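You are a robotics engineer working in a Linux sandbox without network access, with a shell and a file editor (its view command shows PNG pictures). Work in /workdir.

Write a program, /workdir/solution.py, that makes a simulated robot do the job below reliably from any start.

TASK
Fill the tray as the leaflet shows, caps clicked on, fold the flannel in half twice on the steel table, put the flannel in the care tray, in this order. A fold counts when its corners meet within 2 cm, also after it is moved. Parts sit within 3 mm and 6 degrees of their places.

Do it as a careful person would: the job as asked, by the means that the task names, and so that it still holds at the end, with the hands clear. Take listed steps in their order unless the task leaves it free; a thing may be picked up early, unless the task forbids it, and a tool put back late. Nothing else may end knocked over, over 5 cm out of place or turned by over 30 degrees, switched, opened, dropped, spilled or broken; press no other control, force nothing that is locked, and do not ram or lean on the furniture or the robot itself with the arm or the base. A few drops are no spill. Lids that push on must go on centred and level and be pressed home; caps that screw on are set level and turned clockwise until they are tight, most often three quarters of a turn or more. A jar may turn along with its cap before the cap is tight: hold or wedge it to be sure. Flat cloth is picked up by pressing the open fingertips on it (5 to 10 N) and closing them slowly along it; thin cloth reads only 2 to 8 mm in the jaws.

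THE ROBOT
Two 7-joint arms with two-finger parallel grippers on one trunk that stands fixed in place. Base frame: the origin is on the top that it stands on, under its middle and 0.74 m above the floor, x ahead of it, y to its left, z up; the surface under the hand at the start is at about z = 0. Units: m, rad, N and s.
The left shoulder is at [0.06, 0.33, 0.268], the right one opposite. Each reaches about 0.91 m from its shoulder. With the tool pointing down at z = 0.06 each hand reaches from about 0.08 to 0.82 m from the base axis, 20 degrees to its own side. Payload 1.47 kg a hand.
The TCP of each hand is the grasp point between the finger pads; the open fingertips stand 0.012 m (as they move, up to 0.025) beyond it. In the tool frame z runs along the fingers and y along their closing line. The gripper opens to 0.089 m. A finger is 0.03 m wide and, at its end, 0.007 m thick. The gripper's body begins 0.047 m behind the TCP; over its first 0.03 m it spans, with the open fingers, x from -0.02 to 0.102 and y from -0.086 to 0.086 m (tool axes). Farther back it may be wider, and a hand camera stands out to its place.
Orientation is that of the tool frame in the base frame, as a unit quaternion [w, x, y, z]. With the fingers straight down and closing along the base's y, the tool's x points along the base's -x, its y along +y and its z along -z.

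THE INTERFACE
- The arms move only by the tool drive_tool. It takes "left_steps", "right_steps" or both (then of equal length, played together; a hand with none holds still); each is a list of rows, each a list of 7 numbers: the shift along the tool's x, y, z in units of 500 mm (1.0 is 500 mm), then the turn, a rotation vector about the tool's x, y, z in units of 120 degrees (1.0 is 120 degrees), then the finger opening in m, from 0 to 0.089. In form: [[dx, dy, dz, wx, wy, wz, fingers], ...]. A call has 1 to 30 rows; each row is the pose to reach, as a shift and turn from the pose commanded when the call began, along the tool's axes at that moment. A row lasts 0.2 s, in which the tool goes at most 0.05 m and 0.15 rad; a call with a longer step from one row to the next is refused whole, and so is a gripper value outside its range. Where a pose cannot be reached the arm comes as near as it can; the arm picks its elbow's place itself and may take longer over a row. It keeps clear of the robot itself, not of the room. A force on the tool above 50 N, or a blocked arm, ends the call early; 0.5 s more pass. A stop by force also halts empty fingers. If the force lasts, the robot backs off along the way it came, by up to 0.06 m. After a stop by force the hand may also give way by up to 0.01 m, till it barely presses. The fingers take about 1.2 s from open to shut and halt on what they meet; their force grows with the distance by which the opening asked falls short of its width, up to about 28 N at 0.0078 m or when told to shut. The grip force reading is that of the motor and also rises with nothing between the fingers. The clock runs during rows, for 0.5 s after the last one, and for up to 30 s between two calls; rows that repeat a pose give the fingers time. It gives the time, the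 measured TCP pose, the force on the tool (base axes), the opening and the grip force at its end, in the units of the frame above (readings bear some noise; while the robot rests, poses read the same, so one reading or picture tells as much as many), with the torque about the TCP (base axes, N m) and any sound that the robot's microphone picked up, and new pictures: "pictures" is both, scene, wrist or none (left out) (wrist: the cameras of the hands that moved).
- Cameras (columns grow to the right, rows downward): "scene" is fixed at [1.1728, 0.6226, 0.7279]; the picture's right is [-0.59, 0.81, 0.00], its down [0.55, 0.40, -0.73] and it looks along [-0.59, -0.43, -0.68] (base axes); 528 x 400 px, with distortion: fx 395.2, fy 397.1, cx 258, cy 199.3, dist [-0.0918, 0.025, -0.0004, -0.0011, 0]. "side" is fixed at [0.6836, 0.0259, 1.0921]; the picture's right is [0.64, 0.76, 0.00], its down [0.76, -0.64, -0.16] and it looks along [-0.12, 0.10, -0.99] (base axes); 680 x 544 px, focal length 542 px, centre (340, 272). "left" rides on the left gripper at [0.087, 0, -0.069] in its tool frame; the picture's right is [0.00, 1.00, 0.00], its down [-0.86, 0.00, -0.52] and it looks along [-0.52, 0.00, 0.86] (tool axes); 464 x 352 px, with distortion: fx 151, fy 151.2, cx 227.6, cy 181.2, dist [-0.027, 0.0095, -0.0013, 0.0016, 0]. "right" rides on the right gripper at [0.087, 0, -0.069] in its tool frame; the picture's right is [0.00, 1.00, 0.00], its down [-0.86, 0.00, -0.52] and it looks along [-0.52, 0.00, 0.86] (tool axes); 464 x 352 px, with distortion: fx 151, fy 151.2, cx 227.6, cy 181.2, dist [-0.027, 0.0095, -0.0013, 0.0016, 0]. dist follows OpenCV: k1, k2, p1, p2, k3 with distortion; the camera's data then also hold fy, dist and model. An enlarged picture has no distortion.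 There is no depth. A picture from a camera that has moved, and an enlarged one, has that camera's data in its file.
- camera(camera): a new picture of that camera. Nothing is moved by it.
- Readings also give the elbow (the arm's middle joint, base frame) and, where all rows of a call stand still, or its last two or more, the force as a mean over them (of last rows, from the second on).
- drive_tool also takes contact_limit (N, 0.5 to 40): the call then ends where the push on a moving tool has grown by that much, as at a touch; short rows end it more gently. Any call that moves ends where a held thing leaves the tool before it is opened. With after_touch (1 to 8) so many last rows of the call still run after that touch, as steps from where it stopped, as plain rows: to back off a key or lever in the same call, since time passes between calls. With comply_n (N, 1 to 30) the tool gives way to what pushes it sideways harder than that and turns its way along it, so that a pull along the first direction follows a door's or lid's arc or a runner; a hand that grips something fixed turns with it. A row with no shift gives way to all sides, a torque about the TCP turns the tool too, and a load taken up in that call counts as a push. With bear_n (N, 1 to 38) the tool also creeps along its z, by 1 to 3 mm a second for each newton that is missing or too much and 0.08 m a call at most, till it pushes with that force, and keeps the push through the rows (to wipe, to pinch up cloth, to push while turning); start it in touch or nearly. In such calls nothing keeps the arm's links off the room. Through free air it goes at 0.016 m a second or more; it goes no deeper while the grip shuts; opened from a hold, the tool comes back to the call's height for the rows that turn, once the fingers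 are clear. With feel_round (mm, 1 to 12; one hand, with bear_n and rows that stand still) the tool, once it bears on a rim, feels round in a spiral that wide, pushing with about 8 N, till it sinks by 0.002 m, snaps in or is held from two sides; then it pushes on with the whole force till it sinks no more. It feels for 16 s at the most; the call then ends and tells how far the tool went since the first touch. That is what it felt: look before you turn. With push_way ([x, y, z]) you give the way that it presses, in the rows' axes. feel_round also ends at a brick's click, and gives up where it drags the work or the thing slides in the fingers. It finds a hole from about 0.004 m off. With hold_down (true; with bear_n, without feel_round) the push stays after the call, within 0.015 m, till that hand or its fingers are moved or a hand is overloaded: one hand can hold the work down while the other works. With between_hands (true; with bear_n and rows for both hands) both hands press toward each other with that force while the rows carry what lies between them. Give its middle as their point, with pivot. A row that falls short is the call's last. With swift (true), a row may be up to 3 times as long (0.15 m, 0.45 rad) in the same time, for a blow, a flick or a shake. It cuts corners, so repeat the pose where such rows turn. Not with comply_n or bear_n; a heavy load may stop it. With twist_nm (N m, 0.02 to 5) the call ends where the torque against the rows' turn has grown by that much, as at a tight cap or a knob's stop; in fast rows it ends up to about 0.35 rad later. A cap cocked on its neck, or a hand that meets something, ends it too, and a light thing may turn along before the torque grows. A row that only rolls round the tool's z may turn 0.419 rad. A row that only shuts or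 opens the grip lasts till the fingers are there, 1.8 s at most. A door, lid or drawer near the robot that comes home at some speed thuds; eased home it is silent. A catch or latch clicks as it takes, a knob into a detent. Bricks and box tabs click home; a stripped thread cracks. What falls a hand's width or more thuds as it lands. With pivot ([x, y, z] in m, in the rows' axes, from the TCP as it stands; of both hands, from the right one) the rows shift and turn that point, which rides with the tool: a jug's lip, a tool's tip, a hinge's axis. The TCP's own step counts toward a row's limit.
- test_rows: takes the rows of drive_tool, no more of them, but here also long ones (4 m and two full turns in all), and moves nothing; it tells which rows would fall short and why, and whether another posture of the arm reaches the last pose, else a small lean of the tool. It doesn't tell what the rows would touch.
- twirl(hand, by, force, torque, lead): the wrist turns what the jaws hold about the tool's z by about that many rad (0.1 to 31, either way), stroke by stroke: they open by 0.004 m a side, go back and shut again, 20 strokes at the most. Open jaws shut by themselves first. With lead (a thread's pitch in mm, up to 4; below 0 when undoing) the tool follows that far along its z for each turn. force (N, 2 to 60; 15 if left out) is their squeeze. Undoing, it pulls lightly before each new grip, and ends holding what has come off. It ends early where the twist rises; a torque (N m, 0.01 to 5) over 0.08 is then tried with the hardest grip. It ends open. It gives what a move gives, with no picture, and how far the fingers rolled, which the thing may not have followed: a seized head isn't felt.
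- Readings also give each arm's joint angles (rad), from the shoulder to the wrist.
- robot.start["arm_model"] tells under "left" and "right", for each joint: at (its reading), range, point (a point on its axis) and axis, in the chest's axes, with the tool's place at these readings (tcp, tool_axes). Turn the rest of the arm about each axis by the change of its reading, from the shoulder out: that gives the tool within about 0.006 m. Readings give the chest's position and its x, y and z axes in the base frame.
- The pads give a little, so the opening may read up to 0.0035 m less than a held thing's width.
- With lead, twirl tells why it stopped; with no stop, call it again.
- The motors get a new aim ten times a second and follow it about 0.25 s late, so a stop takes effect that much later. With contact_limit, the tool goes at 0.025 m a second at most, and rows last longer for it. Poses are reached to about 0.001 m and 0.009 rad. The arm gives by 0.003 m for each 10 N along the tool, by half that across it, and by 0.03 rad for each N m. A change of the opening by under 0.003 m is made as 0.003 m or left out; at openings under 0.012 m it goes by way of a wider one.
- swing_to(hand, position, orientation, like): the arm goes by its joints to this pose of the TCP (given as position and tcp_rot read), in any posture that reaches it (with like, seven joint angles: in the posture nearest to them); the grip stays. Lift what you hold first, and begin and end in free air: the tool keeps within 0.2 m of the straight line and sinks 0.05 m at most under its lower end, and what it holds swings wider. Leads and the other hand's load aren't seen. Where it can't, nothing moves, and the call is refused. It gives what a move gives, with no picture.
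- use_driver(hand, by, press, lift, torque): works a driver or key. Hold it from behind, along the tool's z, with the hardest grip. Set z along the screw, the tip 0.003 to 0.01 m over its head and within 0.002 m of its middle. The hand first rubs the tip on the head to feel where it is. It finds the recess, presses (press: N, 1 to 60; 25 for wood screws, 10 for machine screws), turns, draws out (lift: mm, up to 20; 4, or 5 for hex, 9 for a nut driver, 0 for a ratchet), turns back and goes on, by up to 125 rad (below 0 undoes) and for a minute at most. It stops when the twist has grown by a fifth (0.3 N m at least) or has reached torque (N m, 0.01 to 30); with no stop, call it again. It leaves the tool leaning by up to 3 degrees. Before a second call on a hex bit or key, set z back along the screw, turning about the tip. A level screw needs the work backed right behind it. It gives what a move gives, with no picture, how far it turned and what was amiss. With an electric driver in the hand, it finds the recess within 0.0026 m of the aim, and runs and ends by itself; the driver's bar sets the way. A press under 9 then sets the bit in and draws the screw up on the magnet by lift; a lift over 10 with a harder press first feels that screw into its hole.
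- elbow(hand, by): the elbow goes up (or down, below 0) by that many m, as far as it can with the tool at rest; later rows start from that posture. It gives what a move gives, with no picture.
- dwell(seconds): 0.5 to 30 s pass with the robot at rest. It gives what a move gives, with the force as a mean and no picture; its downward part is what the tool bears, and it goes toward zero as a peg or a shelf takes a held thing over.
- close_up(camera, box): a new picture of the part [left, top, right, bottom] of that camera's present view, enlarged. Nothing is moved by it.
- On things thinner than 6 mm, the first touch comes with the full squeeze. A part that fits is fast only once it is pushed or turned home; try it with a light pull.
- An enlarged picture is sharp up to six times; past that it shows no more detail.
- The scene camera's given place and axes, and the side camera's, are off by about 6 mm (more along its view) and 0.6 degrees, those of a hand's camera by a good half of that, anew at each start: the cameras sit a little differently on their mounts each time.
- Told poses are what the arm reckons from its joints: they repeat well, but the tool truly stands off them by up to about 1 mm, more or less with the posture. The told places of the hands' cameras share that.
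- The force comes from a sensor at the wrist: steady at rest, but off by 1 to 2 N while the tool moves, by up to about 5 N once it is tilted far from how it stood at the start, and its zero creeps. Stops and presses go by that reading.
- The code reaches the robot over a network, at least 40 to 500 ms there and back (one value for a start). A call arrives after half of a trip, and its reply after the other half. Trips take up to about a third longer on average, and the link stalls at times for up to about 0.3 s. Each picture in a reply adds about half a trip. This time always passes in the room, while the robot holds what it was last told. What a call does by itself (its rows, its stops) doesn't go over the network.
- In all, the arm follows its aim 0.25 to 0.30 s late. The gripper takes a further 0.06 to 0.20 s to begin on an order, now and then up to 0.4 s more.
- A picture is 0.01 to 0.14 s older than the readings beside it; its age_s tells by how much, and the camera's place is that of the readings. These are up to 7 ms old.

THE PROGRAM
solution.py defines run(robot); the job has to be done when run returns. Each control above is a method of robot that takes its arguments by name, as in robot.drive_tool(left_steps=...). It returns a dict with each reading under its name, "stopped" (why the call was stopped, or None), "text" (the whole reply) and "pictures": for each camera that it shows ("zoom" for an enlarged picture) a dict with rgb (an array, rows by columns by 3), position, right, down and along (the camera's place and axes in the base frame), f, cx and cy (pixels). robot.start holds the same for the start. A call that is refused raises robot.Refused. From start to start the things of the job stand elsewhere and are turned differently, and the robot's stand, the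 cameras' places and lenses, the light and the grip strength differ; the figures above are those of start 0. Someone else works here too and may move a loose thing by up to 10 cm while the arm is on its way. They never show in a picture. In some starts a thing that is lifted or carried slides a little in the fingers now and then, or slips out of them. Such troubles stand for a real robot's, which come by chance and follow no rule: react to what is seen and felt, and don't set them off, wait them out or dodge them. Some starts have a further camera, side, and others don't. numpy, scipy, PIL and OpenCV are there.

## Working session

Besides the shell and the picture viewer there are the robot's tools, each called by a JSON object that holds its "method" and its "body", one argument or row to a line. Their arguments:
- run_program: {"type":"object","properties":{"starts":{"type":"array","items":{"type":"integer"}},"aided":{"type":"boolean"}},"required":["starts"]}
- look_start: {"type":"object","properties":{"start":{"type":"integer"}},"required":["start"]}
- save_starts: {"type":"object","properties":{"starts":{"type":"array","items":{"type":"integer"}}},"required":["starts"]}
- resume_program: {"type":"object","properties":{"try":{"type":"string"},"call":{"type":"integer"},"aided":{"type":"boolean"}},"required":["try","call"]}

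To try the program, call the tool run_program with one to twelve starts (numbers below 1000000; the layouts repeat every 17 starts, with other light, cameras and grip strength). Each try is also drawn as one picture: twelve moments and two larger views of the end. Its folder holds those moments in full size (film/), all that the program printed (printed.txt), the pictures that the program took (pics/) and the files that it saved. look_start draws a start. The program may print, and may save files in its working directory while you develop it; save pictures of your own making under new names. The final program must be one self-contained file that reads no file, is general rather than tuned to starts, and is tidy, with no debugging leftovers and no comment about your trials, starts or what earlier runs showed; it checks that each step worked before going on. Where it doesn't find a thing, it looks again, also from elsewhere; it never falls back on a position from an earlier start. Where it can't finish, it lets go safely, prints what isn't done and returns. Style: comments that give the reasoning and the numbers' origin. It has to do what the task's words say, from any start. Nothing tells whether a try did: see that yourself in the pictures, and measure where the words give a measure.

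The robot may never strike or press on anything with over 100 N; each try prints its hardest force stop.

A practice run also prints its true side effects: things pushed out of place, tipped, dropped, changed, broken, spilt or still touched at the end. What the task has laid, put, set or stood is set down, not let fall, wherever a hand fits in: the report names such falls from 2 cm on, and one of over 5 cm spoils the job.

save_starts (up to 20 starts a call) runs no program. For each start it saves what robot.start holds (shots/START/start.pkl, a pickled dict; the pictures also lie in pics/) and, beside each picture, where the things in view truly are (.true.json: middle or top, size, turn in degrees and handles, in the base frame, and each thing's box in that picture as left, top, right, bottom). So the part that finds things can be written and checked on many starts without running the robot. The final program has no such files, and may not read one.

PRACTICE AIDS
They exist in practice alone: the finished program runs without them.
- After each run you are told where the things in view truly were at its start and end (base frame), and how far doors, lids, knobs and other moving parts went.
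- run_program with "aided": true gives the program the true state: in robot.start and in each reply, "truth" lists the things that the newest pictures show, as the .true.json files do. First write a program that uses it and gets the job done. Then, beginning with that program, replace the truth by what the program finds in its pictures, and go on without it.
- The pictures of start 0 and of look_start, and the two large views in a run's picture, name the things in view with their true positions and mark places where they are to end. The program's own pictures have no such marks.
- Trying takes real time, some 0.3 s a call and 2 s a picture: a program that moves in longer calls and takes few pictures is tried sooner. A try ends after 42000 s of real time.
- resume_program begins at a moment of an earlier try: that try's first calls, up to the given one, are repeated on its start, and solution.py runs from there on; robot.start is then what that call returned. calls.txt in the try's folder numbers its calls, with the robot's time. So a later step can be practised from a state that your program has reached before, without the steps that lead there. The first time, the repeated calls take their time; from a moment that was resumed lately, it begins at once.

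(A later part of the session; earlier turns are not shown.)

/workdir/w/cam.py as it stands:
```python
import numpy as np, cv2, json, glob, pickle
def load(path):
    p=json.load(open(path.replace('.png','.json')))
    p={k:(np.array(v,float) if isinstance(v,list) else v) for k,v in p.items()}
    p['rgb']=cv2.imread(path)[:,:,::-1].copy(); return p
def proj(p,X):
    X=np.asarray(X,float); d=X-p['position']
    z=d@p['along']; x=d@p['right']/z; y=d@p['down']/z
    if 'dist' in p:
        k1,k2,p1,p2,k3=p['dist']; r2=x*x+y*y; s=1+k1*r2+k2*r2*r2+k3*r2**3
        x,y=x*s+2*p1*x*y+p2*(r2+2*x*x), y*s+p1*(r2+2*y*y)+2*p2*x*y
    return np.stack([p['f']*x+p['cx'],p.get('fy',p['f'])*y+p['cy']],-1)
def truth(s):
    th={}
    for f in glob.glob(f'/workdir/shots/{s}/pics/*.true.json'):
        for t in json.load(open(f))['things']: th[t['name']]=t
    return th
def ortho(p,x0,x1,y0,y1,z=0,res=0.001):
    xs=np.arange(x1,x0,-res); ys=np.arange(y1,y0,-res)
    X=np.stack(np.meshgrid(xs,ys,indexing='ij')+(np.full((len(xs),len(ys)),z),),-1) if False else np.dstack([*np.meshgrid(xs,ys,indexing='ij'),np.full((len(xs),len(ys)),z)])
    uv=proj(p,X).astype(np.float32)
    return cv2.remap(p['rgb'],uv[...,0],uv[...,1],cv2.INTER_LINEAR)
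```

```bash
cd /workdir; cat w/src/d_tscene.py w/src/e_pilot.py w/src/e_scout.py
```

```text
# ---------------------------------------------------------------- finding the things

CELL = 0.004
AREA = np.stack(np.meshgrid(np.arange(-0.1, 1.1, CELL), np.arange(-0.45, 0.9, CELL), indexing="ij"), -1)


def overhead(views, colour, points):
    """How well the views that show each point see this colour there."""
    shown = np.array([view.shows(points) for view in views])
    values = np.array([view.sample(view.colours[colour], points) for view in views])
    return (values * shown).sum(0) / np.maximum(shown.sum(0), 1)


def contrast(view, image, more, less, limit):
    """By how much the image is higher at some points than at their partners, counted up to a limit."""
    rise = np.clip(view.sample(image, more) - view.sample(image, less), -limit, limit)
    return np.mean(rise * view.shows(more) * view.shows(less), -1)


def best(options):
    """Of (score, thing) pairs, the pair with the highest score."""
    return max(options, key=lambda option: option[0])


class Scene:
    """What is known of the things on the table."""

    def __init__(self):
        self.table = self.tray = self.leaflet = self.cloth = None
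        self.loose = {}  # by name, the parts that were found and are still to be placed
        self.placed = []  # the parts in the tray

    def seat(self, part):
        """The part as it is to stand in the tray."""
        shoulder = SIZES[part.colour][3] if part.kind == "cap" else 0
        return replace(part, base=self.tray.socket(part.colour, SEAT_Z + shoulder), axis=UP)

    def others(self, *parts):
        everything = [*self.loose.values(), *map(self.seat, self.placed)]
        return [other for other in everything if str(other) not in map(str, parts)]

    def off_cloth(self, points):
        return self.cloth.query(points[..., :2], distance_upper_bound=0.1)[0] - CELL

    def room(self, points, others, mind_cloth=True):
        """The least gap between these points and the things; level tops may come four times as close."""
        gaps = [4 * points[:, 2], self.tray.distance(points), self.leaflet.distance(points) - 0.02]
        gaps += [other.distance(points) for other in others]
        if mind_cloth:
            gaps.append(np.maximum(self.off_cloth(points), points[:, 2] - 0.06))
        return np.min(gaps)

    def ground(self, xy):
        """The height of what a thing would lie on here."""
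        low, high = self.tray.distance(np.array([[*xy, 0.0], [*xy, 0.02]]))
        return DECK_Z if high < 0 else FLOOR_Z if low < 0 else 0.0

    def find_table(self, views):
        """The table's free edge, about 45 degrees to the robot's right; the floor is yellower than the steel."""
        options = []
        warmths = [np.log((view.rgb[..., 0] + 3) / (view.rgb[..., 2] + 3)) for view in views]
        for yaw in rad(45) + span(rad(15), rad(0.5)):
            edges = np.outer(span(0.2, 0.002) - 0.4, across(way(yaw)))
            inner, outer = (Frame(np.zeros(2), yaw).to_base(grid(np.arange(0, 0.9, 0.01), [side], [0]))
                            + at_height(edges, 0)[:, None] for side in (0.006, -0.006))
            scores = sum(contrast(view, warmth, outer, inner, 0.2) for view, warmth in zip(views, warmths))
            options.append((scores.max(), Frame(edges[scores.argmax()], yaw)))
        self.table = best(options)[1]

    def find_leaflet(self, views):
        """The leaflet is brighter than what lies round it, all along its outline."""
        places = grid(np.arange(0.1, 0.7, 0.015), np.arange(0.1, 0.8, 0.015), [0])
        options = []
        for yaw in self.table.yaw + span(rad(45), rad(3)):
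            points, tangents = Leaflet(np.zeros(2), yaw).outline(0.04)
            inward = np.cross(np.cross(tangents[0], tangents[-1]), -tangents)
            inner, outer = (points + places[:, None] + depth * inward for depth in (0.011, -0.014))
            scores = sum(contrast(view, np.log(view.hsv[2] + 0.02), inner, outer, 0.4) for view in views)
            options.append((scores.max(), Leaflet(places[scores.argmax(), :2], yaw)))
        board = best(options)[1]
        match, self.leaflet = board.fitted([sight(view, board.outline(0.01)) for view in views], 0.02, 0.2)
        return match > 0.3

    def find_tray(self, views):
        """The tray is a green square with no green round it; its outline tells which way it faces."""
        green = overhead(views, "green", at_height(AREA, DECK_Z / 2)).astype(np.float32)
        cells = grid(span(0.22, CELL), span(0.22, CELL))
        options = []
        for yaw in rad(np.arange(0, 90, 3)):
            out = np.abs(Frame(np.zeros(2), yaw).to_own(cells)).max(1).reshape(int(len(cells) ** 0.5), -1)
            scores = cv2.filter2D(green, -1, np.select([out < 0.128, out < 0.155], [1.0, -1.5]))
            options.append((scores.max(), Tray(AREA.reshape(-1, 2)[scores.argmax()], yaw)))
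        square = best(options)[1]
        trays = [replace(square, yaw=square.yaw + rad(turn)) for turn in (0, 90, 180, 270)]
        match, tray = best(tray.fitted([sight(view, tray.outline()) for view in views], 0.03, 0.15) for tray in trays)
        if match > 0.27:
            self.tray = tray
        return match > 0.27

    def find_cloth(self, views):
        teal = opened(overhead(views, "teal", at_height(AREA, 0.02)) > 0.4, 5)
        self.cloth = cKDTree(AREA[teal])

    def spots(self, part, views):
        """The likeliest places for a part: blobs of its colour on the table, clear of the leaflet."""
        colour = overhead(views, part.colour, at_height(AREA, min(part.height / 2, 0.02)))
        blobs = gaussian_filter(colour, 0.008 / CELL) - gaussian_filter(colour, 0.025 / CELL)
        x, y = np.moveaxis(self.leaflet.to_own(AREA), -1, 0)
        free = ((np.abs(x) > Leaflet.HALF) | (y < 0)) & (np.abs(self.table.to_own(AREA)[..., 1] - 0.36) < 0.36)
        free &= np.linalg.norm(AREA - SHOULDER["left"][:2], axis=-1) < 0.92
        peaks = free & (blobs == maximum_filter(blobs, 5)) & (blobs > 0.01)
        return AREA[peaks][np.argsort(-blobs[peaks])[:16 if part.colour == "white" else 5]]

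    def guesses(self, part, views, axes):
        """(sureness, part) for each way that it might stand or lie at its likely places."""
        options = []
        for xy in self.spots(part, views):
            # Only what has fallen can be in the tray without having been placed.
            if len(axes) == 1 and self.ground(xy):
                continue
            for axis in axes:
                middle = at_height(xy, self.ground(xy) + (part.height / 2 if axis[2] else part.radius))
                guess = replace(part, axis=axis, base=middle - part.height / 2 * axis)
                match, guess = guess.fitted(views, 0.018, finest=0.002)
                # A few outline points match by chance, so 40 misses are counted in.
                sureness = match.sum() / (len(match) + 40)
                options.append((sureness * min(1.0, guess.tint(views) / 0.45) if sureness > 0.1 else 0.0, guess))
        return options

    def assign(self, options, least, shunned):
        """Take the surest guesses first, for the parts not yet found, where nothing else is."""
        for sureness, guess in sorted(options, key=lambda option: -option[0]):
            taken = self.others() + [wrong for wrong in shunned if str(wrong) == str(guess)]
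            if sureness > least and str(guess) not in self.loose and not any(map(guess.overlaps, taken)):
                self.loose[str(guess)] = guess

# ---------------------------------------------------------------- getting about

TRAVEL_Z = 0.145  # the fingertips clear the tallest capped bottle by 2 cm
SWING_Z = 0.21  # a change of posture may dip the tool by 5 cm
TWISTS = (-0.8, -0.4, 0.0, 0.4, 0.8)


class Pilot:
    """Takes a hand from place to place over the things, and minds its elbow.

    The upper arm's twist creeps with every trip of the hand.  Left alone, the
    elbow would end up in the leaflet or down on the table.
    """

    def __init__(self, arms, scene):
        self.arms, self.scene = arms, scene

    def strain(self, hand, course):
        """How awkward a run of joint angles is: 0 is easy, 1 is worth a change of posture."""
        course = np.array(course)
        strain = 4 * max(0, np.abs(course[:, 2]).max() - 0.9) + 4 * max(0, np.abs(course[:, 6]).max() - 2.85)
        strain += 4 * max(0, np.abs(course[:, 4]).max() - 1.3)
        gap = 0.03
        for joints in course[::2]:
            _, _, points, axes = self.arms.links(hand, joints)
            upper = np.outer([0, 0.2, 0.4, 0.7, 1], points[2] - SHOULDER[hand]) + SHOULDER[hand]
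            # The links are 0.047 in radius; the first third of the upper arm runs 0.062 aside.
            body = np.concatenate([upper, upper[:3] - 0.062 * axes[1], np.linspace(points[3], points[4], 4)])
            gap = min(gap, body[:, 2].min() - 0.16)
            if self.scene.leaflet:
                gap = min(gap, self.scene.leaflet.distance(body).min() - 0.047)
        return strain + (0.03 - gap) / 0.005

    def ease(self, hand, path):
        """Take the posture, here in free air, in which the path ahead is easiest."""
        arms = self.arms
        now = self.strain(hand, arms.foresee(hand, arms.joints(hand), path))
        if now < 1:
            return
        postures = [arms.twisted(hand, twist) for twist in TWISTS]
        strains = [self.strain(hand, arms.foresee(hand, joints, path)) + 0.2 * abs(joints[2]) for joints in postures]
        for best in np.argsort(strains):
            if strains[best] > now - 0.6:
                return
            if arms.position(hand)[2] < SWING_Z - 0.01:
                arms.to(hand, z=SWING_Z)
            if arms.swing(hand, arms.twisted(hand, TWISTS[best])):
                return

    def travel(self, hand, pose, over=TRAVEL_Z, then=(), step=0.045):
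        """Up to a height, across and down to the pose; then is the path that is meant to follow."""
        high = max(over, pose[2])
        path = [[*pose[:2], high, *pose[3:]], list(pose)]
        rise = [[KEEP, KEEP, high, KEEP, KEEP, KEEP, KEEP]]
        self.ease(hand, rise + path + list(then))
        self.arms.move({hand: (rise if self.arms.position(hand)[2] < high else []) + path}, step)


# ---------------------------------------------------------------- looking about

PARTS = [Part(colour, kind) for kind in ("bottle", "cap") for colour in SOCKET_X]
FALLEN = [-UP, *at_height(way(rad(np.arange(0, 360, 20))), 0)]
SURVEY_Z = 0.357  # over the leaflet's top
# Where the camera goes for a survey (degrees and distance from the shoulder): first, and if that fails.
STATIONS = (((-50, 0.55), (-15, 0.55), (20, 0.55)), ((25, 0.4), (5, 0.7), (-20, 0.38), (-60, 0.38)))
TILES = (0, 0, 0.625, 0.625), (0.375, 0, 1, 0.625)  # the part of a picture that the gripper leaves free


def evidence(match):
    """Outline points that match speak for a pose, and those that don't against it."""
    return np.sum(match - 0.2)


class Scout:
    """Carries the left hand's camera about and keeps the scene up to date."""

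    def __init__(self, arms, eyes, scene, pilot):
        self.arms, self.eyes, self.scene, self.pilot = arms, eyes, scene, pilot
        self.shunned = []  # guesses that a close look has refuted
        self.options = []

    def station(self, xy, z, pitch=rad(18)):
        """A pose at a height with the camera over a place, or as near as the arm gets."""
        yaw, shoulder = azimuth("left", xy), SHOULDER["left"][:2]
        for distance in np.arange(max(np.linalg.norm(xy - shoulder), 0.3), 0.2, -0.02):
            axes = tool_axes(yaw, pitch)
            position = at_height(shoulder + distance * way(yaw) - (axes @ CAMERA_AT)[:2], z)
            if reachable("left", position, axes):
                break
        return np.array([*position, yaw, pitch, 0, KEEP])

    def survey(self, stations):
        views = []
        for turn, distance in stations:
            self.pilot.travel("left", self.station(SHOULDER["left"][:2] + distance * way(rad(turn)), SURVEY_Z))
            whole = self.eyes.whole()
            views += [whole, *(self.eyes.enlarged(np.tile(whole.size, 2) * tile) for tile in TILES)]
        return views

    def take_stock(self):
        """Find everything for the first time."""
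        scene, views = self.scene, []
        for stations in STATIONS:
            views += self.survey(stations)
            scene.find_table(views[::3])
            if scene.find_leaflet(views[::3]) and scene.find_tray(views):
                break
        else:
            raise Trouble("the leaflet or the tray is not to be seen")
        self.calibrate()
        for view in views:
            view.set_mount(self.eyes.mount)
        self.sort_out(views)

    def calibrate(self):
        """Find how the camera sits on its mount: seen from all sides, the rings must stay where they are."""
        tray, seen = self.scene.tray, []
        middle = tray.socket("white")
        for z, turn in ((0.24, -90), (0.24, 30), (0.24, 150), (0.145, 90), (0.145, -30), (0.145, -150)):
            self.pilot.travel("left", [*middle[:2], z, azimuth("left", middle) + rad(turn), 0, 0, WIDE])
            view = self.eyes.close([tray.socket(colour) for colour in SOCKET_X], 0.03)
            _, rough = tray.fitted([sight(view, tray.outline())], 0.015, 0.15)
            for colour in SOCKET_X:
                shift, _, match = fit([sight(view, rough.ring(colour))], 0.003)
                if match.sum() > 0.35 * len(rough.ring(colour)[0]):
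                    seen.append((view, colour, view.project(rough.socket(colour) + shift)))
        if len(seen) < 15:
            raise Trouble("the tray's rings are not to be seen")

        def misses(guess):
            # The mount is off by about 3.5 mm and 0.35 degrees; a ring is found within 0.3 mm.
            rows = [guess[:3] / 0.0035, guess[3:6] / 0.006]
            for view, colour, where in seen:
                view.set_mount(guess[:6])
                rows.append((view.project(Tray(guess[6:8], guess[8]).socket(colour)) - where) * view.pixel(middle) / 0.0003)
            return np.concatenate(rows)

        found = least_squares(misses, np.r_[np.zeros(6), tray.xy, tray.yaw], loss="soft_l1", x_scale=0.001).x
        self.eyes.mount, self.scene.tray = found[:6], Tray(found[6:8], found[8])

    def sort_out(self, views):
        """Find the flannel and the loose parts; what doesn't clearly stand may have fallen over."""
        scene = self.scene
        scene.find_cloth(views)
        scene.loose, self.shunned = {}, []
        wanted = [part for part in PARTS if str(part) not in map(str, scene.placed)]
        self.options = [option for part in wanted for option in scene.guesses(part, views, [UP])]
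        scene.assign(self.options, 0.3, [])
        self.options += [option for part in wanted if str(part) not in scene.loose
                         for option in scene.guesses(part, views, [UP, *FALLEN])]
        scene.assign(self.options, 0.12, [])

    def find_tray(self):
        for stations in STATIONS:
            views = self.survey(stations)
            if self.scene.find_tray(views):
                return views
        raise Trouble("the tray is not to be seen")

    def follow_tray(self, view, screens=()):
        """Keep up with the tray, which creeps when it is pressed; tells whether it is still about there."""
        tray = self.scene.tray
        match, tray = tray.fitted([sight(view, tray.outline(), [*self.scene.others(), *screens])], 0.012, 0.15)
        if match > 0.3:
            self.scene.tray = tray
        return match > 0.3

    def recognise(self, part, views, reach, shifts=FLAT, turns=()):
        """The part as these close views show it near where it is thought to be, or None."""
        screens = [self.scene.tray, *self.scene.others(part)]
        options = []
        for guess in (part, replace(part, base=part.top, axis=-part.axis)):
            _, guess = guess.fitted(views, reach, screens, shifts, turns)
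            match, guess = guess.fitted(views, 0.002, screens, shifts, turns)
            options.append((evidence(match), match.mean(), guess))
        _, match, guess = best(options)
        return guess if match > 0.27 and guess.tint(views, screens) > 0.3 else None

    def inspect(self, part):
        """Look at a guess from three sides, and find how the part stands or lies there."""
        views = []
        for turn in (-120, 0, 120):
            xy = part.middle[:2] + 0.09 * way(azimuth("left", part.middle) + rad(turn))
            pose = self.station(xy, TRAVEL_Z + 0.01)
            if self.scene.room(pose[:3] + hand_points(WIDE) @ tool_axes(*pose[3:6]).T, []) > 0:
                self.pilot.travel("left", pose)
                views.append(self.eyes.close(part.middle, 0.07))
        fits = [replace(part, axis=axis, base=part.middle - part.height / 2 * axis).fitted(
            views, 0.024, [self.scene.tray], np.eye(3), finest=0.0015) for axis in (UP, *FALLEN)]
        guess = best((evidence(match), guess) for match, guess in fits)[1]
        tilts = np.linalg.svd(guess.axis[None])[2][1:]
        return self.recognise(guess, views, 0.006, np.eye(3), tilts)

    def search(self, part):
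        """Make sure of a part whose place is in doubt, trying one guess after the other."""
        scene = self.scene
        for stations in (None, *STATIONS[::-1]):
            if stations:
                self.sort_out(self.survey(stations))
            for _ in range(3):
                if str(part) not in scene.loose:
                    break
                found = self.inspect(scene.loose[str(part)])
                if found:
                    scene.loose[str(part)] = found
                    return
                self.shunned.append(scene.loose.pop(str(part)))
                scene.assign(self.options, 0.12, self.shunned)
        raise Trouble("it is not to be seen")
```

```bash
cd /workdir; cat w/src/f_tray.py; cat w/dat.py w/fake.py w/sub.py w/lg.sh
```

```text
# ---------------------------------------------------------------- filling the tray

WRIST_TURN = rad(160)  # the last joint turns 175 degrees each way
SQUEEZE = 0.008  # asking this much under a width gives the whole grip force
PAD = 0.015  # half a finger's width
CARRY_Z = 0.118  # a carried part's lowest point passes over the tallest capped bottle, 0.104
STEEPEST, FLATTEST = rad(-25), rad(76)  # beyond these pitches the camera or the wrist meets the table


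@dataclass
class Stance:
    """A pose of the left hand at a part; the hand comes down aside of it by that vector."""
    position: np.ndarray
    yaw: float
    pitch: float
    merit: float = 0.0
    opening: float = KEEP
    room: float = 0.0
    aside: np.ndarray = field(default_factory=lambda: np.zeros(3))

    def pose(self, shift=0.0, opening=KEEP):
        return [*(self.position + shift), self.yaw, self.pitch, 0, opening]


def stances_round(point, in_tool, pitch, turns=span(WRIST_TURN, rad(5))):
    """The stances, all round, that bring a point of the tool frame to this point."""
    return [Stance(point - tool_axes(yaw, pitch) @ in_tool, yaw, pitch, -0.01 * abs(pitch))
            for yaw in azimuth("left", point) + turns]


class Filler:
    """Puts the bottles in their sockets and the caps on the bottles, with the left hand."""

    def __init__(self, arms, eyes, scene, pilot, scout):
        self.arms, self.eyes, self.scene, self.pilot, self.scout = arms, eyes, scene, pilot, scout
        self.hold = None  # the held part, with its base and axis in the tool frame

    def fill(self):
        """Bottles first, then caps.  After a setback the others go first, which also makes room."""
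        scene = self.scene
        # Working outward, the camera looks over sockets that are still empty.
        outward = way(scene.tray.yaw) @ way(azimuth("left", scene.tray.socket("white")))
        setbacks = dict.fromkeys(sorted(PARTS, key=lambda part: outward * SOCKET_X[part.colour]), 0)
        upset = False
        while setbacks:
            part = min(setbacks, key=lambda part: (part.kind, setbacks[part]))
            if setbacks[part] > 4:
                raise Trouble(f"the {part} could not be placed")
            try:
                if upset:
                    self.free_hand()
                    self.scout.sort_out(self.scout.find_tray())
                    upset = False
                self.bring(part, again=setbacks[part] > 0)
                del setbacks[part]
            except Trouble as trouble:
                print(f"Setback with the {part}: {trouble}")
                setbacks[part] += 1
                upset = True

    def bring(self, part, again):
        scene, name = self.scene, str(part)
        sounds = len(self.arms.heard)
        home = again and self.look_at_seat(part)
        if not home:
            if again or name not in scene.loose or not scene.loose[name].upright:
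                self.scout.search(part)
            # A cap that is upside down takes two quarter turns, and maybe a move to a roomy place first.
            for _ in range(3):
                if not scene.loose[name].upright:
                    self.pick(name)
                    self.set_down()
                    self.scout.search(part)
            self.pick(name)
            self.insert(part)
            home = self.look_at_seat(part, self.arms.pose("left")[3:5])
        if not home:
            raise Trouble("it is not in its place")
        for force in (33, 40, 40):
            if part.kind == "cap" and "snap" not in self.arms.heard[sounds:]:
                self.press(home, force)
        if part.kind == "cap" and "snap" not in self.arms.heard[sounds:]:
            print(f"The {part} is pressed home, but was not heard to click.")
        scene.loose.pop(name, None)
        scene.placed.append(part)

    def choose(self, part, stances, openings, ignore=(), mind_cloth=True):
        """The best of these stances at a part, with the best of these openings."""
        others = self.scene.others(part, *ignore)
        foot, now = circle(part.base, part.radius)[0][::4], self.arms.pose("left")[3]
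        options = []
        for stance in stances:
            axes, toward = tool_axes(stance.yaw, stance.pitch), azimuth("left", stance.position)
            yaw = nearest_turn(stance.yaw, toward)
            if abs(yaw - toward) > WRIST_TURN or not all(reachable("left", stance.position + z * UP, axes) for z in (0, 0.12)):
                continue
            screened = hidden(foot, stance.position + axes @ CAMERA_AT + 0.03 * UP, others).mean()
            for opening in openings:
                room = self.scene.room(stance.position + hand_points(opening) @ axes.T, others, mind_cloth)
                # Room counts up to 12 mm; a wide opening, a clear view and a short turn count for less.
                merit = (stance.merit + min(room, 0.012) + 0.4 * opening - 0.004 * screened
                         - 0.0005 * (abs(yaw - now) + abs(yaw - toward)))
                options.append((merit - (room < 0), replace(stance, yaw=yaw, opening=opening, room=room)))
        if not options:
            raise Trouble("its place is out of reach")
        return best(options)[1]

    def plan_grasp(self, part):
        """How to take a part; the pads are to hold it in the way that it will be put down."""
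        scene, tip = self.scene, tip_length(2 * part.radius)
        openings = 2 * (part.radius + np.array([0.011, 0.007, 0.004]))
        # A bottle is taken high enough for the fingertips to stay over the deck, a cap just over its rim.
        grip = DECK_Z - SEAT_Z + 0.009 if part.kind == "bottle" else 0.004
        stances = []
        if part.upright:
            for pitch in rad([0, 10, 20, 30]):
                # A leaning finger has a lower corner, and the part is taken toward that corner.
                on_tips = np.array([-PAD * np.sin(pitch), 0, tip])
                stances += stances_round(part.base + (grip + 0.009 * np.sin(pitch)) * UP, on_tips, pitch)
        else:
            # Pitching the hand up turns whatever points to the camera's side upward.  Only a
            # grasp that leans the other way leaves enough pitch for a quarter turn.
            lying = part.axis[2] > -0.7
            length, depth = (part.height / 2, part.radius) if lying else (part.radius, part.height / 2)
            yaws = heading(part.axis) + rad(np.add.outer([0, 180], [-8, 0, 8])) if lying else span(np.pi, rad(10))
            for yaw in yaws.ravel():
                forward = not lying or way(yaw) @ part.axis[:2] > 0
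                for pitch in rad([-20, -15, 0, 15, 30]):
                    point = part.middle + at_height((max(grip, PAD + 0.002) - length) * forward * way(yaw),
                                                    0.0015 + PAD * abs(np.sin(pitch)) - depth)
                    skew = abs(across(way(yaw)) @ part.axis[:2])
                    stances.append(Stance(point - tip * tool_axes(yaw, pitch)[:, 2], yaw, pitch,
                                          0.015 * (forward and pitch < 0) - 0.03 * skew - 0.002 * abs(pitch)))
        on_table = part.upright and part.base[2] < 0.003
        stance = self.choose(part, stances, openings, mind_cloth=on_table)
        cloth = scene.cloth.data[scene.cloth.query_ball_point(part.base[:2], 0.06)]
        if stance.room < 0 and on_table and len(cloth):
            # The flannel's edge lies over it: reach in under that from the side, with the pads' edges.
            away = at_height(unit(part.base[:2] - cloth.mean(0)), 0)
            stances = [replace(stance, position=stance.position + 0.006 * away, aside=0.035 * away)
                       for stance in stances if abs(way(stance.yaw) @ away[:2]) > 0.98]
            stance = self.choose(part, stances, openings[1:], mind_cloth=False)
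        if stance.room < -0.003:
            raise Trouble("there is no room for the hand")
        return stance

    def confirm(self, part):
        """Look at the part under the hand once more, for it may have been moved."""
        view = self.eyes.close([part.base, part.top], 0.03)
        seen = self.scout.recognise(part, [view], 0.014, turns=() if abs(part.axis[2]) > 0.7 else [UP])
        if seen is None or seen.axis @ part.axis < 0:
            raise Trouble("it is not as it was seen")
        self.scene.loose[str(part)] = seen
        return seen

    def pick(self, name):
        arms, scene = self.arms, self.scene
        for _ in range(3):
            part = scene.loose[name]
            stance = self.plan_grasp(part)
            # The fingertips wait over the tallest loose thing.
            tallest = max(DECK_Z, *(max(other.top[2], other.base[2], 2 * other.radius) for other in scene.loose.values()))
            hover = stance.aside + max(tallest + 0.04 - stance.position[2], 0.02) * UP
            self.pilot.travel("left", stance.pose(hover, stance.opening), then=[stance.pose()])
            seen = self.confirm(part)
            if np.linalg.norm(seen.middle - part.middle) < 0.005:
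                break
        else:
            raise Trouble("it does not keep still")
        stance.position = stance.position + seen.middle - part.middle
        arms.move({"left": [stance.pose(shift) for shift in (hover, stance.aside, 0)]}, step=0.005, contact_limit=6)
        if np.linalg.norm(arms.position("left") - stance.position) > 0.004:
            raise Trouble("the hand met something")
        part, seen = seen, self.confirm(seen)
        shift = seen.middle - part.middle
        if abs(shift[:2] @ across(way(stance.yaw))) > 0.006:
            raise Trouble("it has moved")
        if np.linalg.norm(shift) > 0.002:
            arms.move({"left": [stance.pose(shift)]}, step=0.005, contact_limit=6)
        arms.fingers(["left"], 2 * part.radius - SQUEEZE)
        axes = arms.axes("left")
        # The pads bring the part to their middle.
        self.hold = replace(part, base=(seen.base - arms.position("left")) @ axes * [1, 0, 1],
                            axis=unit(seen.axis @ axes * [1, 0, 1]))
        del scene.loose[name]
        if abs(arms.width("left") - 2 * part.radius) > 0.005:
            raise Trouble("the fingers did not get it")
        if stance.aside.any():
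            arms.move({"left": [stance.pose(stance.aside + 0.002 * UP)]}, step=0.01)

    def carried(self):
        axes = self.arms.axes("left")
        return replace(self.hold, base=self.arms.position("left") + axes @ self.hold.base, axis=axes @ self.hold.axis)

    def upright_pitch(self):
        """The pitch at which the held part stands upright."""
        return np.arctan2(self.hold.axis[0], -self.hold.axis[2])

    def carry(self, stance, rise):
        """Take the held part, slowly, to this height over a stance."""
        drop = max(-(tool_axes(0, pitch) @ end)[2] + self.hold.radius * abs(np.sin(pitch - self.upright_pitch()))
                   for pitch in np.linspace(self.arms.pose("left")[4], stance.pitch, 5)
                   for end in (self.hold.base, self.hold.top))
        self.pilot.travel("left", stance.pose(rise * UP), max(CARRY_Z + drop, TRAVEL_Z), [stance.pose()], step=0.03)

    def check_hold(self, *points):
        """See how the part sits in the fingers now; it can slide and tip between the pads."""
        part, position, axes = self.carried(), self.arms.position("left"), self.arms.axes("left")
        view = self.eyes.close([part.base, part.top, *points], 0.035)
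        _, part = part.fitted([view], 0.012, [self.scene.tray], axes.T[::2], axes.T[1:2])
        match, part = part.fitted([view], 0.002, [self.scene.tray], axes.T, axes.T[1:2])
        if match.mean() < 0.22:
            raise Trouble("it is not to be seen in the fingers")
        self.hold = replace(part, base=(part.base - position) @ axes, axis=part.axis @ axes)
        return view

    def sink(self, depth, force, step=0.002):
        """Straight down by up to this depth, till the push reaches the force."""
        return self.arms.to("left", z=self.arms.position("left")[2] - depth, step=step, contact_limit=force)

    def let_go(self, opening):
        self.arms.fingers(["left"], opening)
        self.hold = None
        self.arms.to("left", z=self.arms.position("left")[2] + 0.03, step=0.015)

    def insert(self, part):
        """Bring the held part into its socket or onto its bottle's neck, and let go once it is down."""
        arms, scene = self.arms, self.scene
        bottle = Part(part.colour, "bottle")
        depth = DECK_Z - SEAT_Z if part.kind == "bottle" else bottle.height - SIZES[part.colour][3]
        for _ in range(5):
            seat = scene.seat(part)
            stances = stances_round(seat.base, self.hold.base, self.upright_pitch())
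            stance = self.choose(seat, stances, [2 * part.radius + 0.01], [bottle], mind_cloth=False)
            if stance.room < -0.004:
                raise Trouble("there is no room for the hand")
            self.carry(stance, depth + 0.02)
            view = self.check_hold(scene.tray.socket(part.colour))
            held = self.carried()
            if not self.scout.follow_tray(view, [held]):
                self.scout.find_tray()
                continue
            if held.axis[2] < np.cos(rad(2.5)):
                continue
            # Socket and neck leave about 1 mm of play, so both ends are taken from the same picture.
            screens = [held, *scene.others(bottle)]
            mouth = (sight(view, scene.tray.ring(part.colour), screens) if part.kind == "bottle"
                     else scene.seat(bottle).sight(view, [scene.tray, *screens]))
            goal = scene.seat(part).base + fit([mouth], 0.002)[0]
            for _ in range(2):
                target = arms.position("left") + goal + (depth + 0.003) * UP - self.carried().base
                arms.to("left", target, target[2], step=0.02)
            self.sink(depth + 0.005, 4)
            if self.carried().base[2] - goal[2] > 0.5 * depth:
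                arms.call("drive_tool", left_steps=[[0, 0, 0, 0, 0, 0, arms.opening["left"]]] * 5, bear_n=8,
                          feel_round=4, push_way=(-UP @ arms.axes("left")).tolist())
                self.sink(max(self.carried().base[2] - goal[2], 0) + 0.001, 4)
            self.check_hold()
            if self.carried().base[2] - goal[2] < 0.5 * depth:
                return self.let_go(stance.opening)
        raise Trouble("it does not go in")

    def look_at_seat(self, part, turn=None):
        """The part as it is seen in its place, or None.  A cap may still stand a little high."""
        seat = self.scene.seat(part)
        pose = self.scout.station(seat.base[:2], TRAVEL_Z + 0.01)
        if turn is not None:
            pose = [*self.arms.position("left")[:2], TRAVEL_Z + 0.01, *turn, 0, KEEP]
        self.pilot.travel("left", pose)
        view = self.eyes.close(seat.middle, 0.09)
        screens = [self.scene.tray, *self.scene.others(part, Part(part.colour, "bottle"))]
        self.scout.follow_tray(view, [seat])
        seat = self.scene.seat(part)
        match, seen = seat.fitted([view], 0.004, screens, np.eye(3))
        return seen if match.mean() > 0.27 and seen.tint([view], screens) > 0.3 else None

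    def press(self, cap, force):
        """Press a cap home with the shut fingertips; between the pads it would only slide."""
        cap = self.scene.seat(cap)
        stances = [stance for pitch in rad([0, 10, 20]) for stance in
                   stances_round(cap.top, np.array([-PAD * (pitch > 0), 0, tip_length(0)]), pitch)]
        stance = self.choose(cap, stances, [0.0], [Part(cap.colour, "bottle")], mind_cloth=False)
        self.arms.fingers(["left"], 0)
        self.pilot.travel("left", stance.pose(0.008 * UP))
        # The arm gives by 12 mm under 40 N.
        self.sink(0.025, force)
        self.arms.move({"left": [stance.pose(0.02 * UP)]}, step=0.02)

    def set_down(self):
        """Put the held part on a roomy spot of the table, as nearly upright as the hand can turn it."""
        arms, scene = self.arms, self.scene
        arms.to("left", z=max(arms.position("left")[2], TRAVEL_Z + 0.02), step=0.03)
        self.check_hold()
        part = self.hold
        pitches = nearest_turn(self.upright_pitch() + rad(np.array([0, -90, 90, 180])), 0)
        pitch = next(pitch for pitch in pitches if STEEPEST < pitch < FLATTEST)
        lean = abs(np.cos(pitch - self.upright_pitch()))
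        height = lean * part.height / 2 + (1 - lean) * part.radius
        # From the side, the wrist keeps its usual bend however far the hand is pitched.
        turns, stances = rad(np.array([-120, -100, -80, 80, 100, 120])), []
        for distance, turn in grid(np.arange(0.34, 0.7, 0.03), rad(np.arange(-70, 40, 4))):
            xy = SHOULDER["left"][:2] + distance * way(turn)
            if (scene.table.to_own(xy)[1] > 0.09 and not scene.ground(xy)
                    and scene.room(circle(at_height(xy, 0.01), 0.055)[0][::8], scene.others()) > 0
                    and min([1, *(other.distance(at_height(xy, 0.01)) for other in scene.others())]) > 0.05):
                for stance in stances_round(at_height(xy, height + 0.003), part.middle, pitch, turns):
                    stances.append(replace(stance, merit=-0.02 * abs(distance - 0.5)))
        stance = self.choose(self.carried(), stances, [2 * part.radius + 0.016])
        if stance.room < -0.003:
            raise Trouble("there is no room to put it down")
        self.carry(stance, 0.015)
        self.check_hold()
        self.sink(self.carried().middle[2] - height + 0.003, 3)
        scene.loose[str(part)] = self.carried()
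        self.let_go(stance.opening)

    def free_hand(self):
        """After a setback, put down what the hand still holds."""
        arms = self.arms
        if self.hold and abs(arms.width("left") - 2 * self.hold.radius) < 0.005:
            self.set_down()
        else:
            self.let_go(min(max(arms.opening["left"], arms.width("left") + 0.01), WIDE))
        arms.to("left", z=max(arms.position("left")[2], TRAVEL_Z))
        arms.fingers(["left"], WIDE)
import pickle,cv2,numpy as np,sys,glob
sys.path.insert(0,'/workdir/w')
def lib(*extra):
    src=''.join(open(f).read() for f in sorted(glob.glob('/workdir/w/src/*.py')) if not extra or f.split('/')[-1][0] in extra[0]); g={'__name__':'__main__'}; exec(compile(src,'lib','exec'),g); return g
def load(s,run='010'):
    D=pickle.load(open(f'/workdir/runs/{run}_start{s}/data.pkl','rb'))
    for d in D: d['pic']['rgb']=cv2.imdecode(d['pic']['rgb'],1)
    return D
def mount(s,run='010'):
    l=[l for l in open(f'/workdir/runs/{run}_start{s}/log.txt') if l.startswith('mount')][0]; return np.array(l.split('[')[1].split(']')[0].split(),float)
def sheet(ims,cols,out,scale=1):
    from PIL import Image
    ims=[np.clip(i,0,255).astype(np.uint8) for i in ims]; h=max(i.shape[0] for i in ims); w=max(i.shape[1] for i in ims)
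    M=np.zeros((h*((len(ims)+cols-1)//cols),w*cols,3),np.uint8)
    for k,i in enumerate(ims): M[k//cols*h:k//cols*h+i.shape[0],k%cols*w:k%cols*w+i.shape[1]]=i if i.ndim==3 else i[...,None]
    if scale!=1: M=cv2.resize(M,None,fx=scale,fy=scale,interpolation=cv2.INTER_AREA)
    Image.fromarray(M).save(out)
STARTS=[102,103,104,105,106,107,109,111,113,114,115,117]
COL={'antiseptic spray bottle':'orange','mouth drops bottle':'blue','wound gel jar':'white','wound powder shaker':'yellow','swab tube':'red'}
NAME={(c,'bottle'):n for n,c in COL.items()}; NAME.update({(c,'cap'):c+' cap' for c in COL.values()}); KEY={n:k for k,n in NAME.items()}
np.set_printoptions(precision=2,suppress=True,linewidth=200)
"kinematic stand-in for the robot, to catch plain errors before a slow run"
import sys,pickle,os; sys.path.insert(0,'/workdir/w'); import numpy as np
from scipy.spatial.transform import Rotation as Rot
from cam import truth
class Fake:
    class Refused(Exception): pass
    def __init__(s,k):
        s.start=pickle.load(open(f'/workdir/shots/{k}/start.pkl','rb')); s.start['truth']=list(truth(k).values()); s.now=dict(s.start); s.Q=[]
    def fk(s,h,q):
        m=s.start['arm_model'][h]; R=np.eye(3); t=np.array([0,0,.268]); P=[];A=[]
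        for p,a,d in zip(np.array(m['point']),np.array(m['axis']),np.asarray(q)-m['at']):
            P.append(R@p+t); A.append(R@a); Q=Rot.from_rotvec(a/np.linalg.norm(a)*d).as_matrix(); t=t+R@(p-Q@p); R=R@Q
        return R@m['tcp']+t, R@np.array(m['tool_axes']).T, np.array(P), np.array(A)
    def R(s,h): return Rot.from_quat(np.roll(s.now[h+'_tcp_rot'],-1)).as_matrix()
    def drive_tool(s,**kw):
        for h in('left','right'):
            rows=kw.get(h+'_steps')
            if not rows: continue
            assert len(rows)<=30; p0=np.array(s.now[h+'_position']); R0=s.R(h); q=np.array(s.now[h+'_joint angles']); pp,Rp=p0,R0
            for r in rows:
                r=np.array(r); p=p0+R0@r[:3]*.5; R=R0@Rot.from_rotvec(r[3:6]*np.radians(120)).as_matrix(); assert np.linalg.norm(p-pp)<.0501 and Rot.from_matrix(R@Rp.T).magnitude()<.42 and 0<=r[6]<=.089; pp,Rp=p,R
                for _ in range(2):
                    x,Rc,P,A=s.fk(h,q); J=np.vstack([np.cross(A,x-P).T,A.T]); q=q+J.T@np.linalg.solve(J@J.T+1e-4*np.eye(6),np.r_[p-x,Rot.from_matrix(R@Rc.T).as_rotvec()])
                s.Q.append((h,q.copy(),s.now['t']))
            s.now.update({h+'_position':p.tolist(),h+'_tcp_rot':np.roll(Rot.from_matrix(R).as_quat(),1).tolist(),h+'_width':r[6],h+'_joint angles':q.tolist()}); n=len(rows)
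        s.now['t']+=.2*n+.7; return dict(s.now)
    def swing_to(s,hand,position,orientation,like): s.now[hand+'_joint angles']=like; s.now['t']+=2; return dict(s.now)
    def pic(s,h):
        R=s.R(h); c=dict(s.start['pictures'][h]); c.update(position=s.now[h+'_position']+R@np.array([.087,0,-.069]),right=R[:,1],down=R@np.array([-.8557,0,-.5174]),along=R@np.array([-.5174,0,.8557])); return c
    def camera(s,camera): return dict(text='',pictures={camera:s.pic(camera)})
    def close_up(s,camera,box):
        c=s.pic(camera); k=464/(box[2]-box[0]); c.pop('dist'); c.pop('fy'); c.update(f=c['f']*k,cx=(c['cx']-box[0])*k,cy=(c['cy']-box[1])*k); return dict(text='',pictures={'zoom':c})
if __name__=='__main__':
    os.makedirs('/tmp/fk',exist_ok=True); os.chdir('/tmp/fk'); g={'__name__':'__main__'}; exec(compile(open('/workdir/solution.py').read(),'solution.py','exec'),g); r=Fake(int(sys.argv[1])); g['run'](r); print(r.now['t'])
def sub(f,*pairs):
    f=f if f.startswith('/') else '/workdir/w/src/'+f
    s=open(f).read()
    for a,b in pairs:
        assert s.count(a)==1,(f,s.count(a),a); s=s.replace(a,b)
    open(f,'w').write(s)
grep -v "close_up None\|camera None\|the force on the tool changed by as much\|^rings\|^twist True" $1 | sed 's/np.float64//g' | cut -c1-${2:-170}
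```

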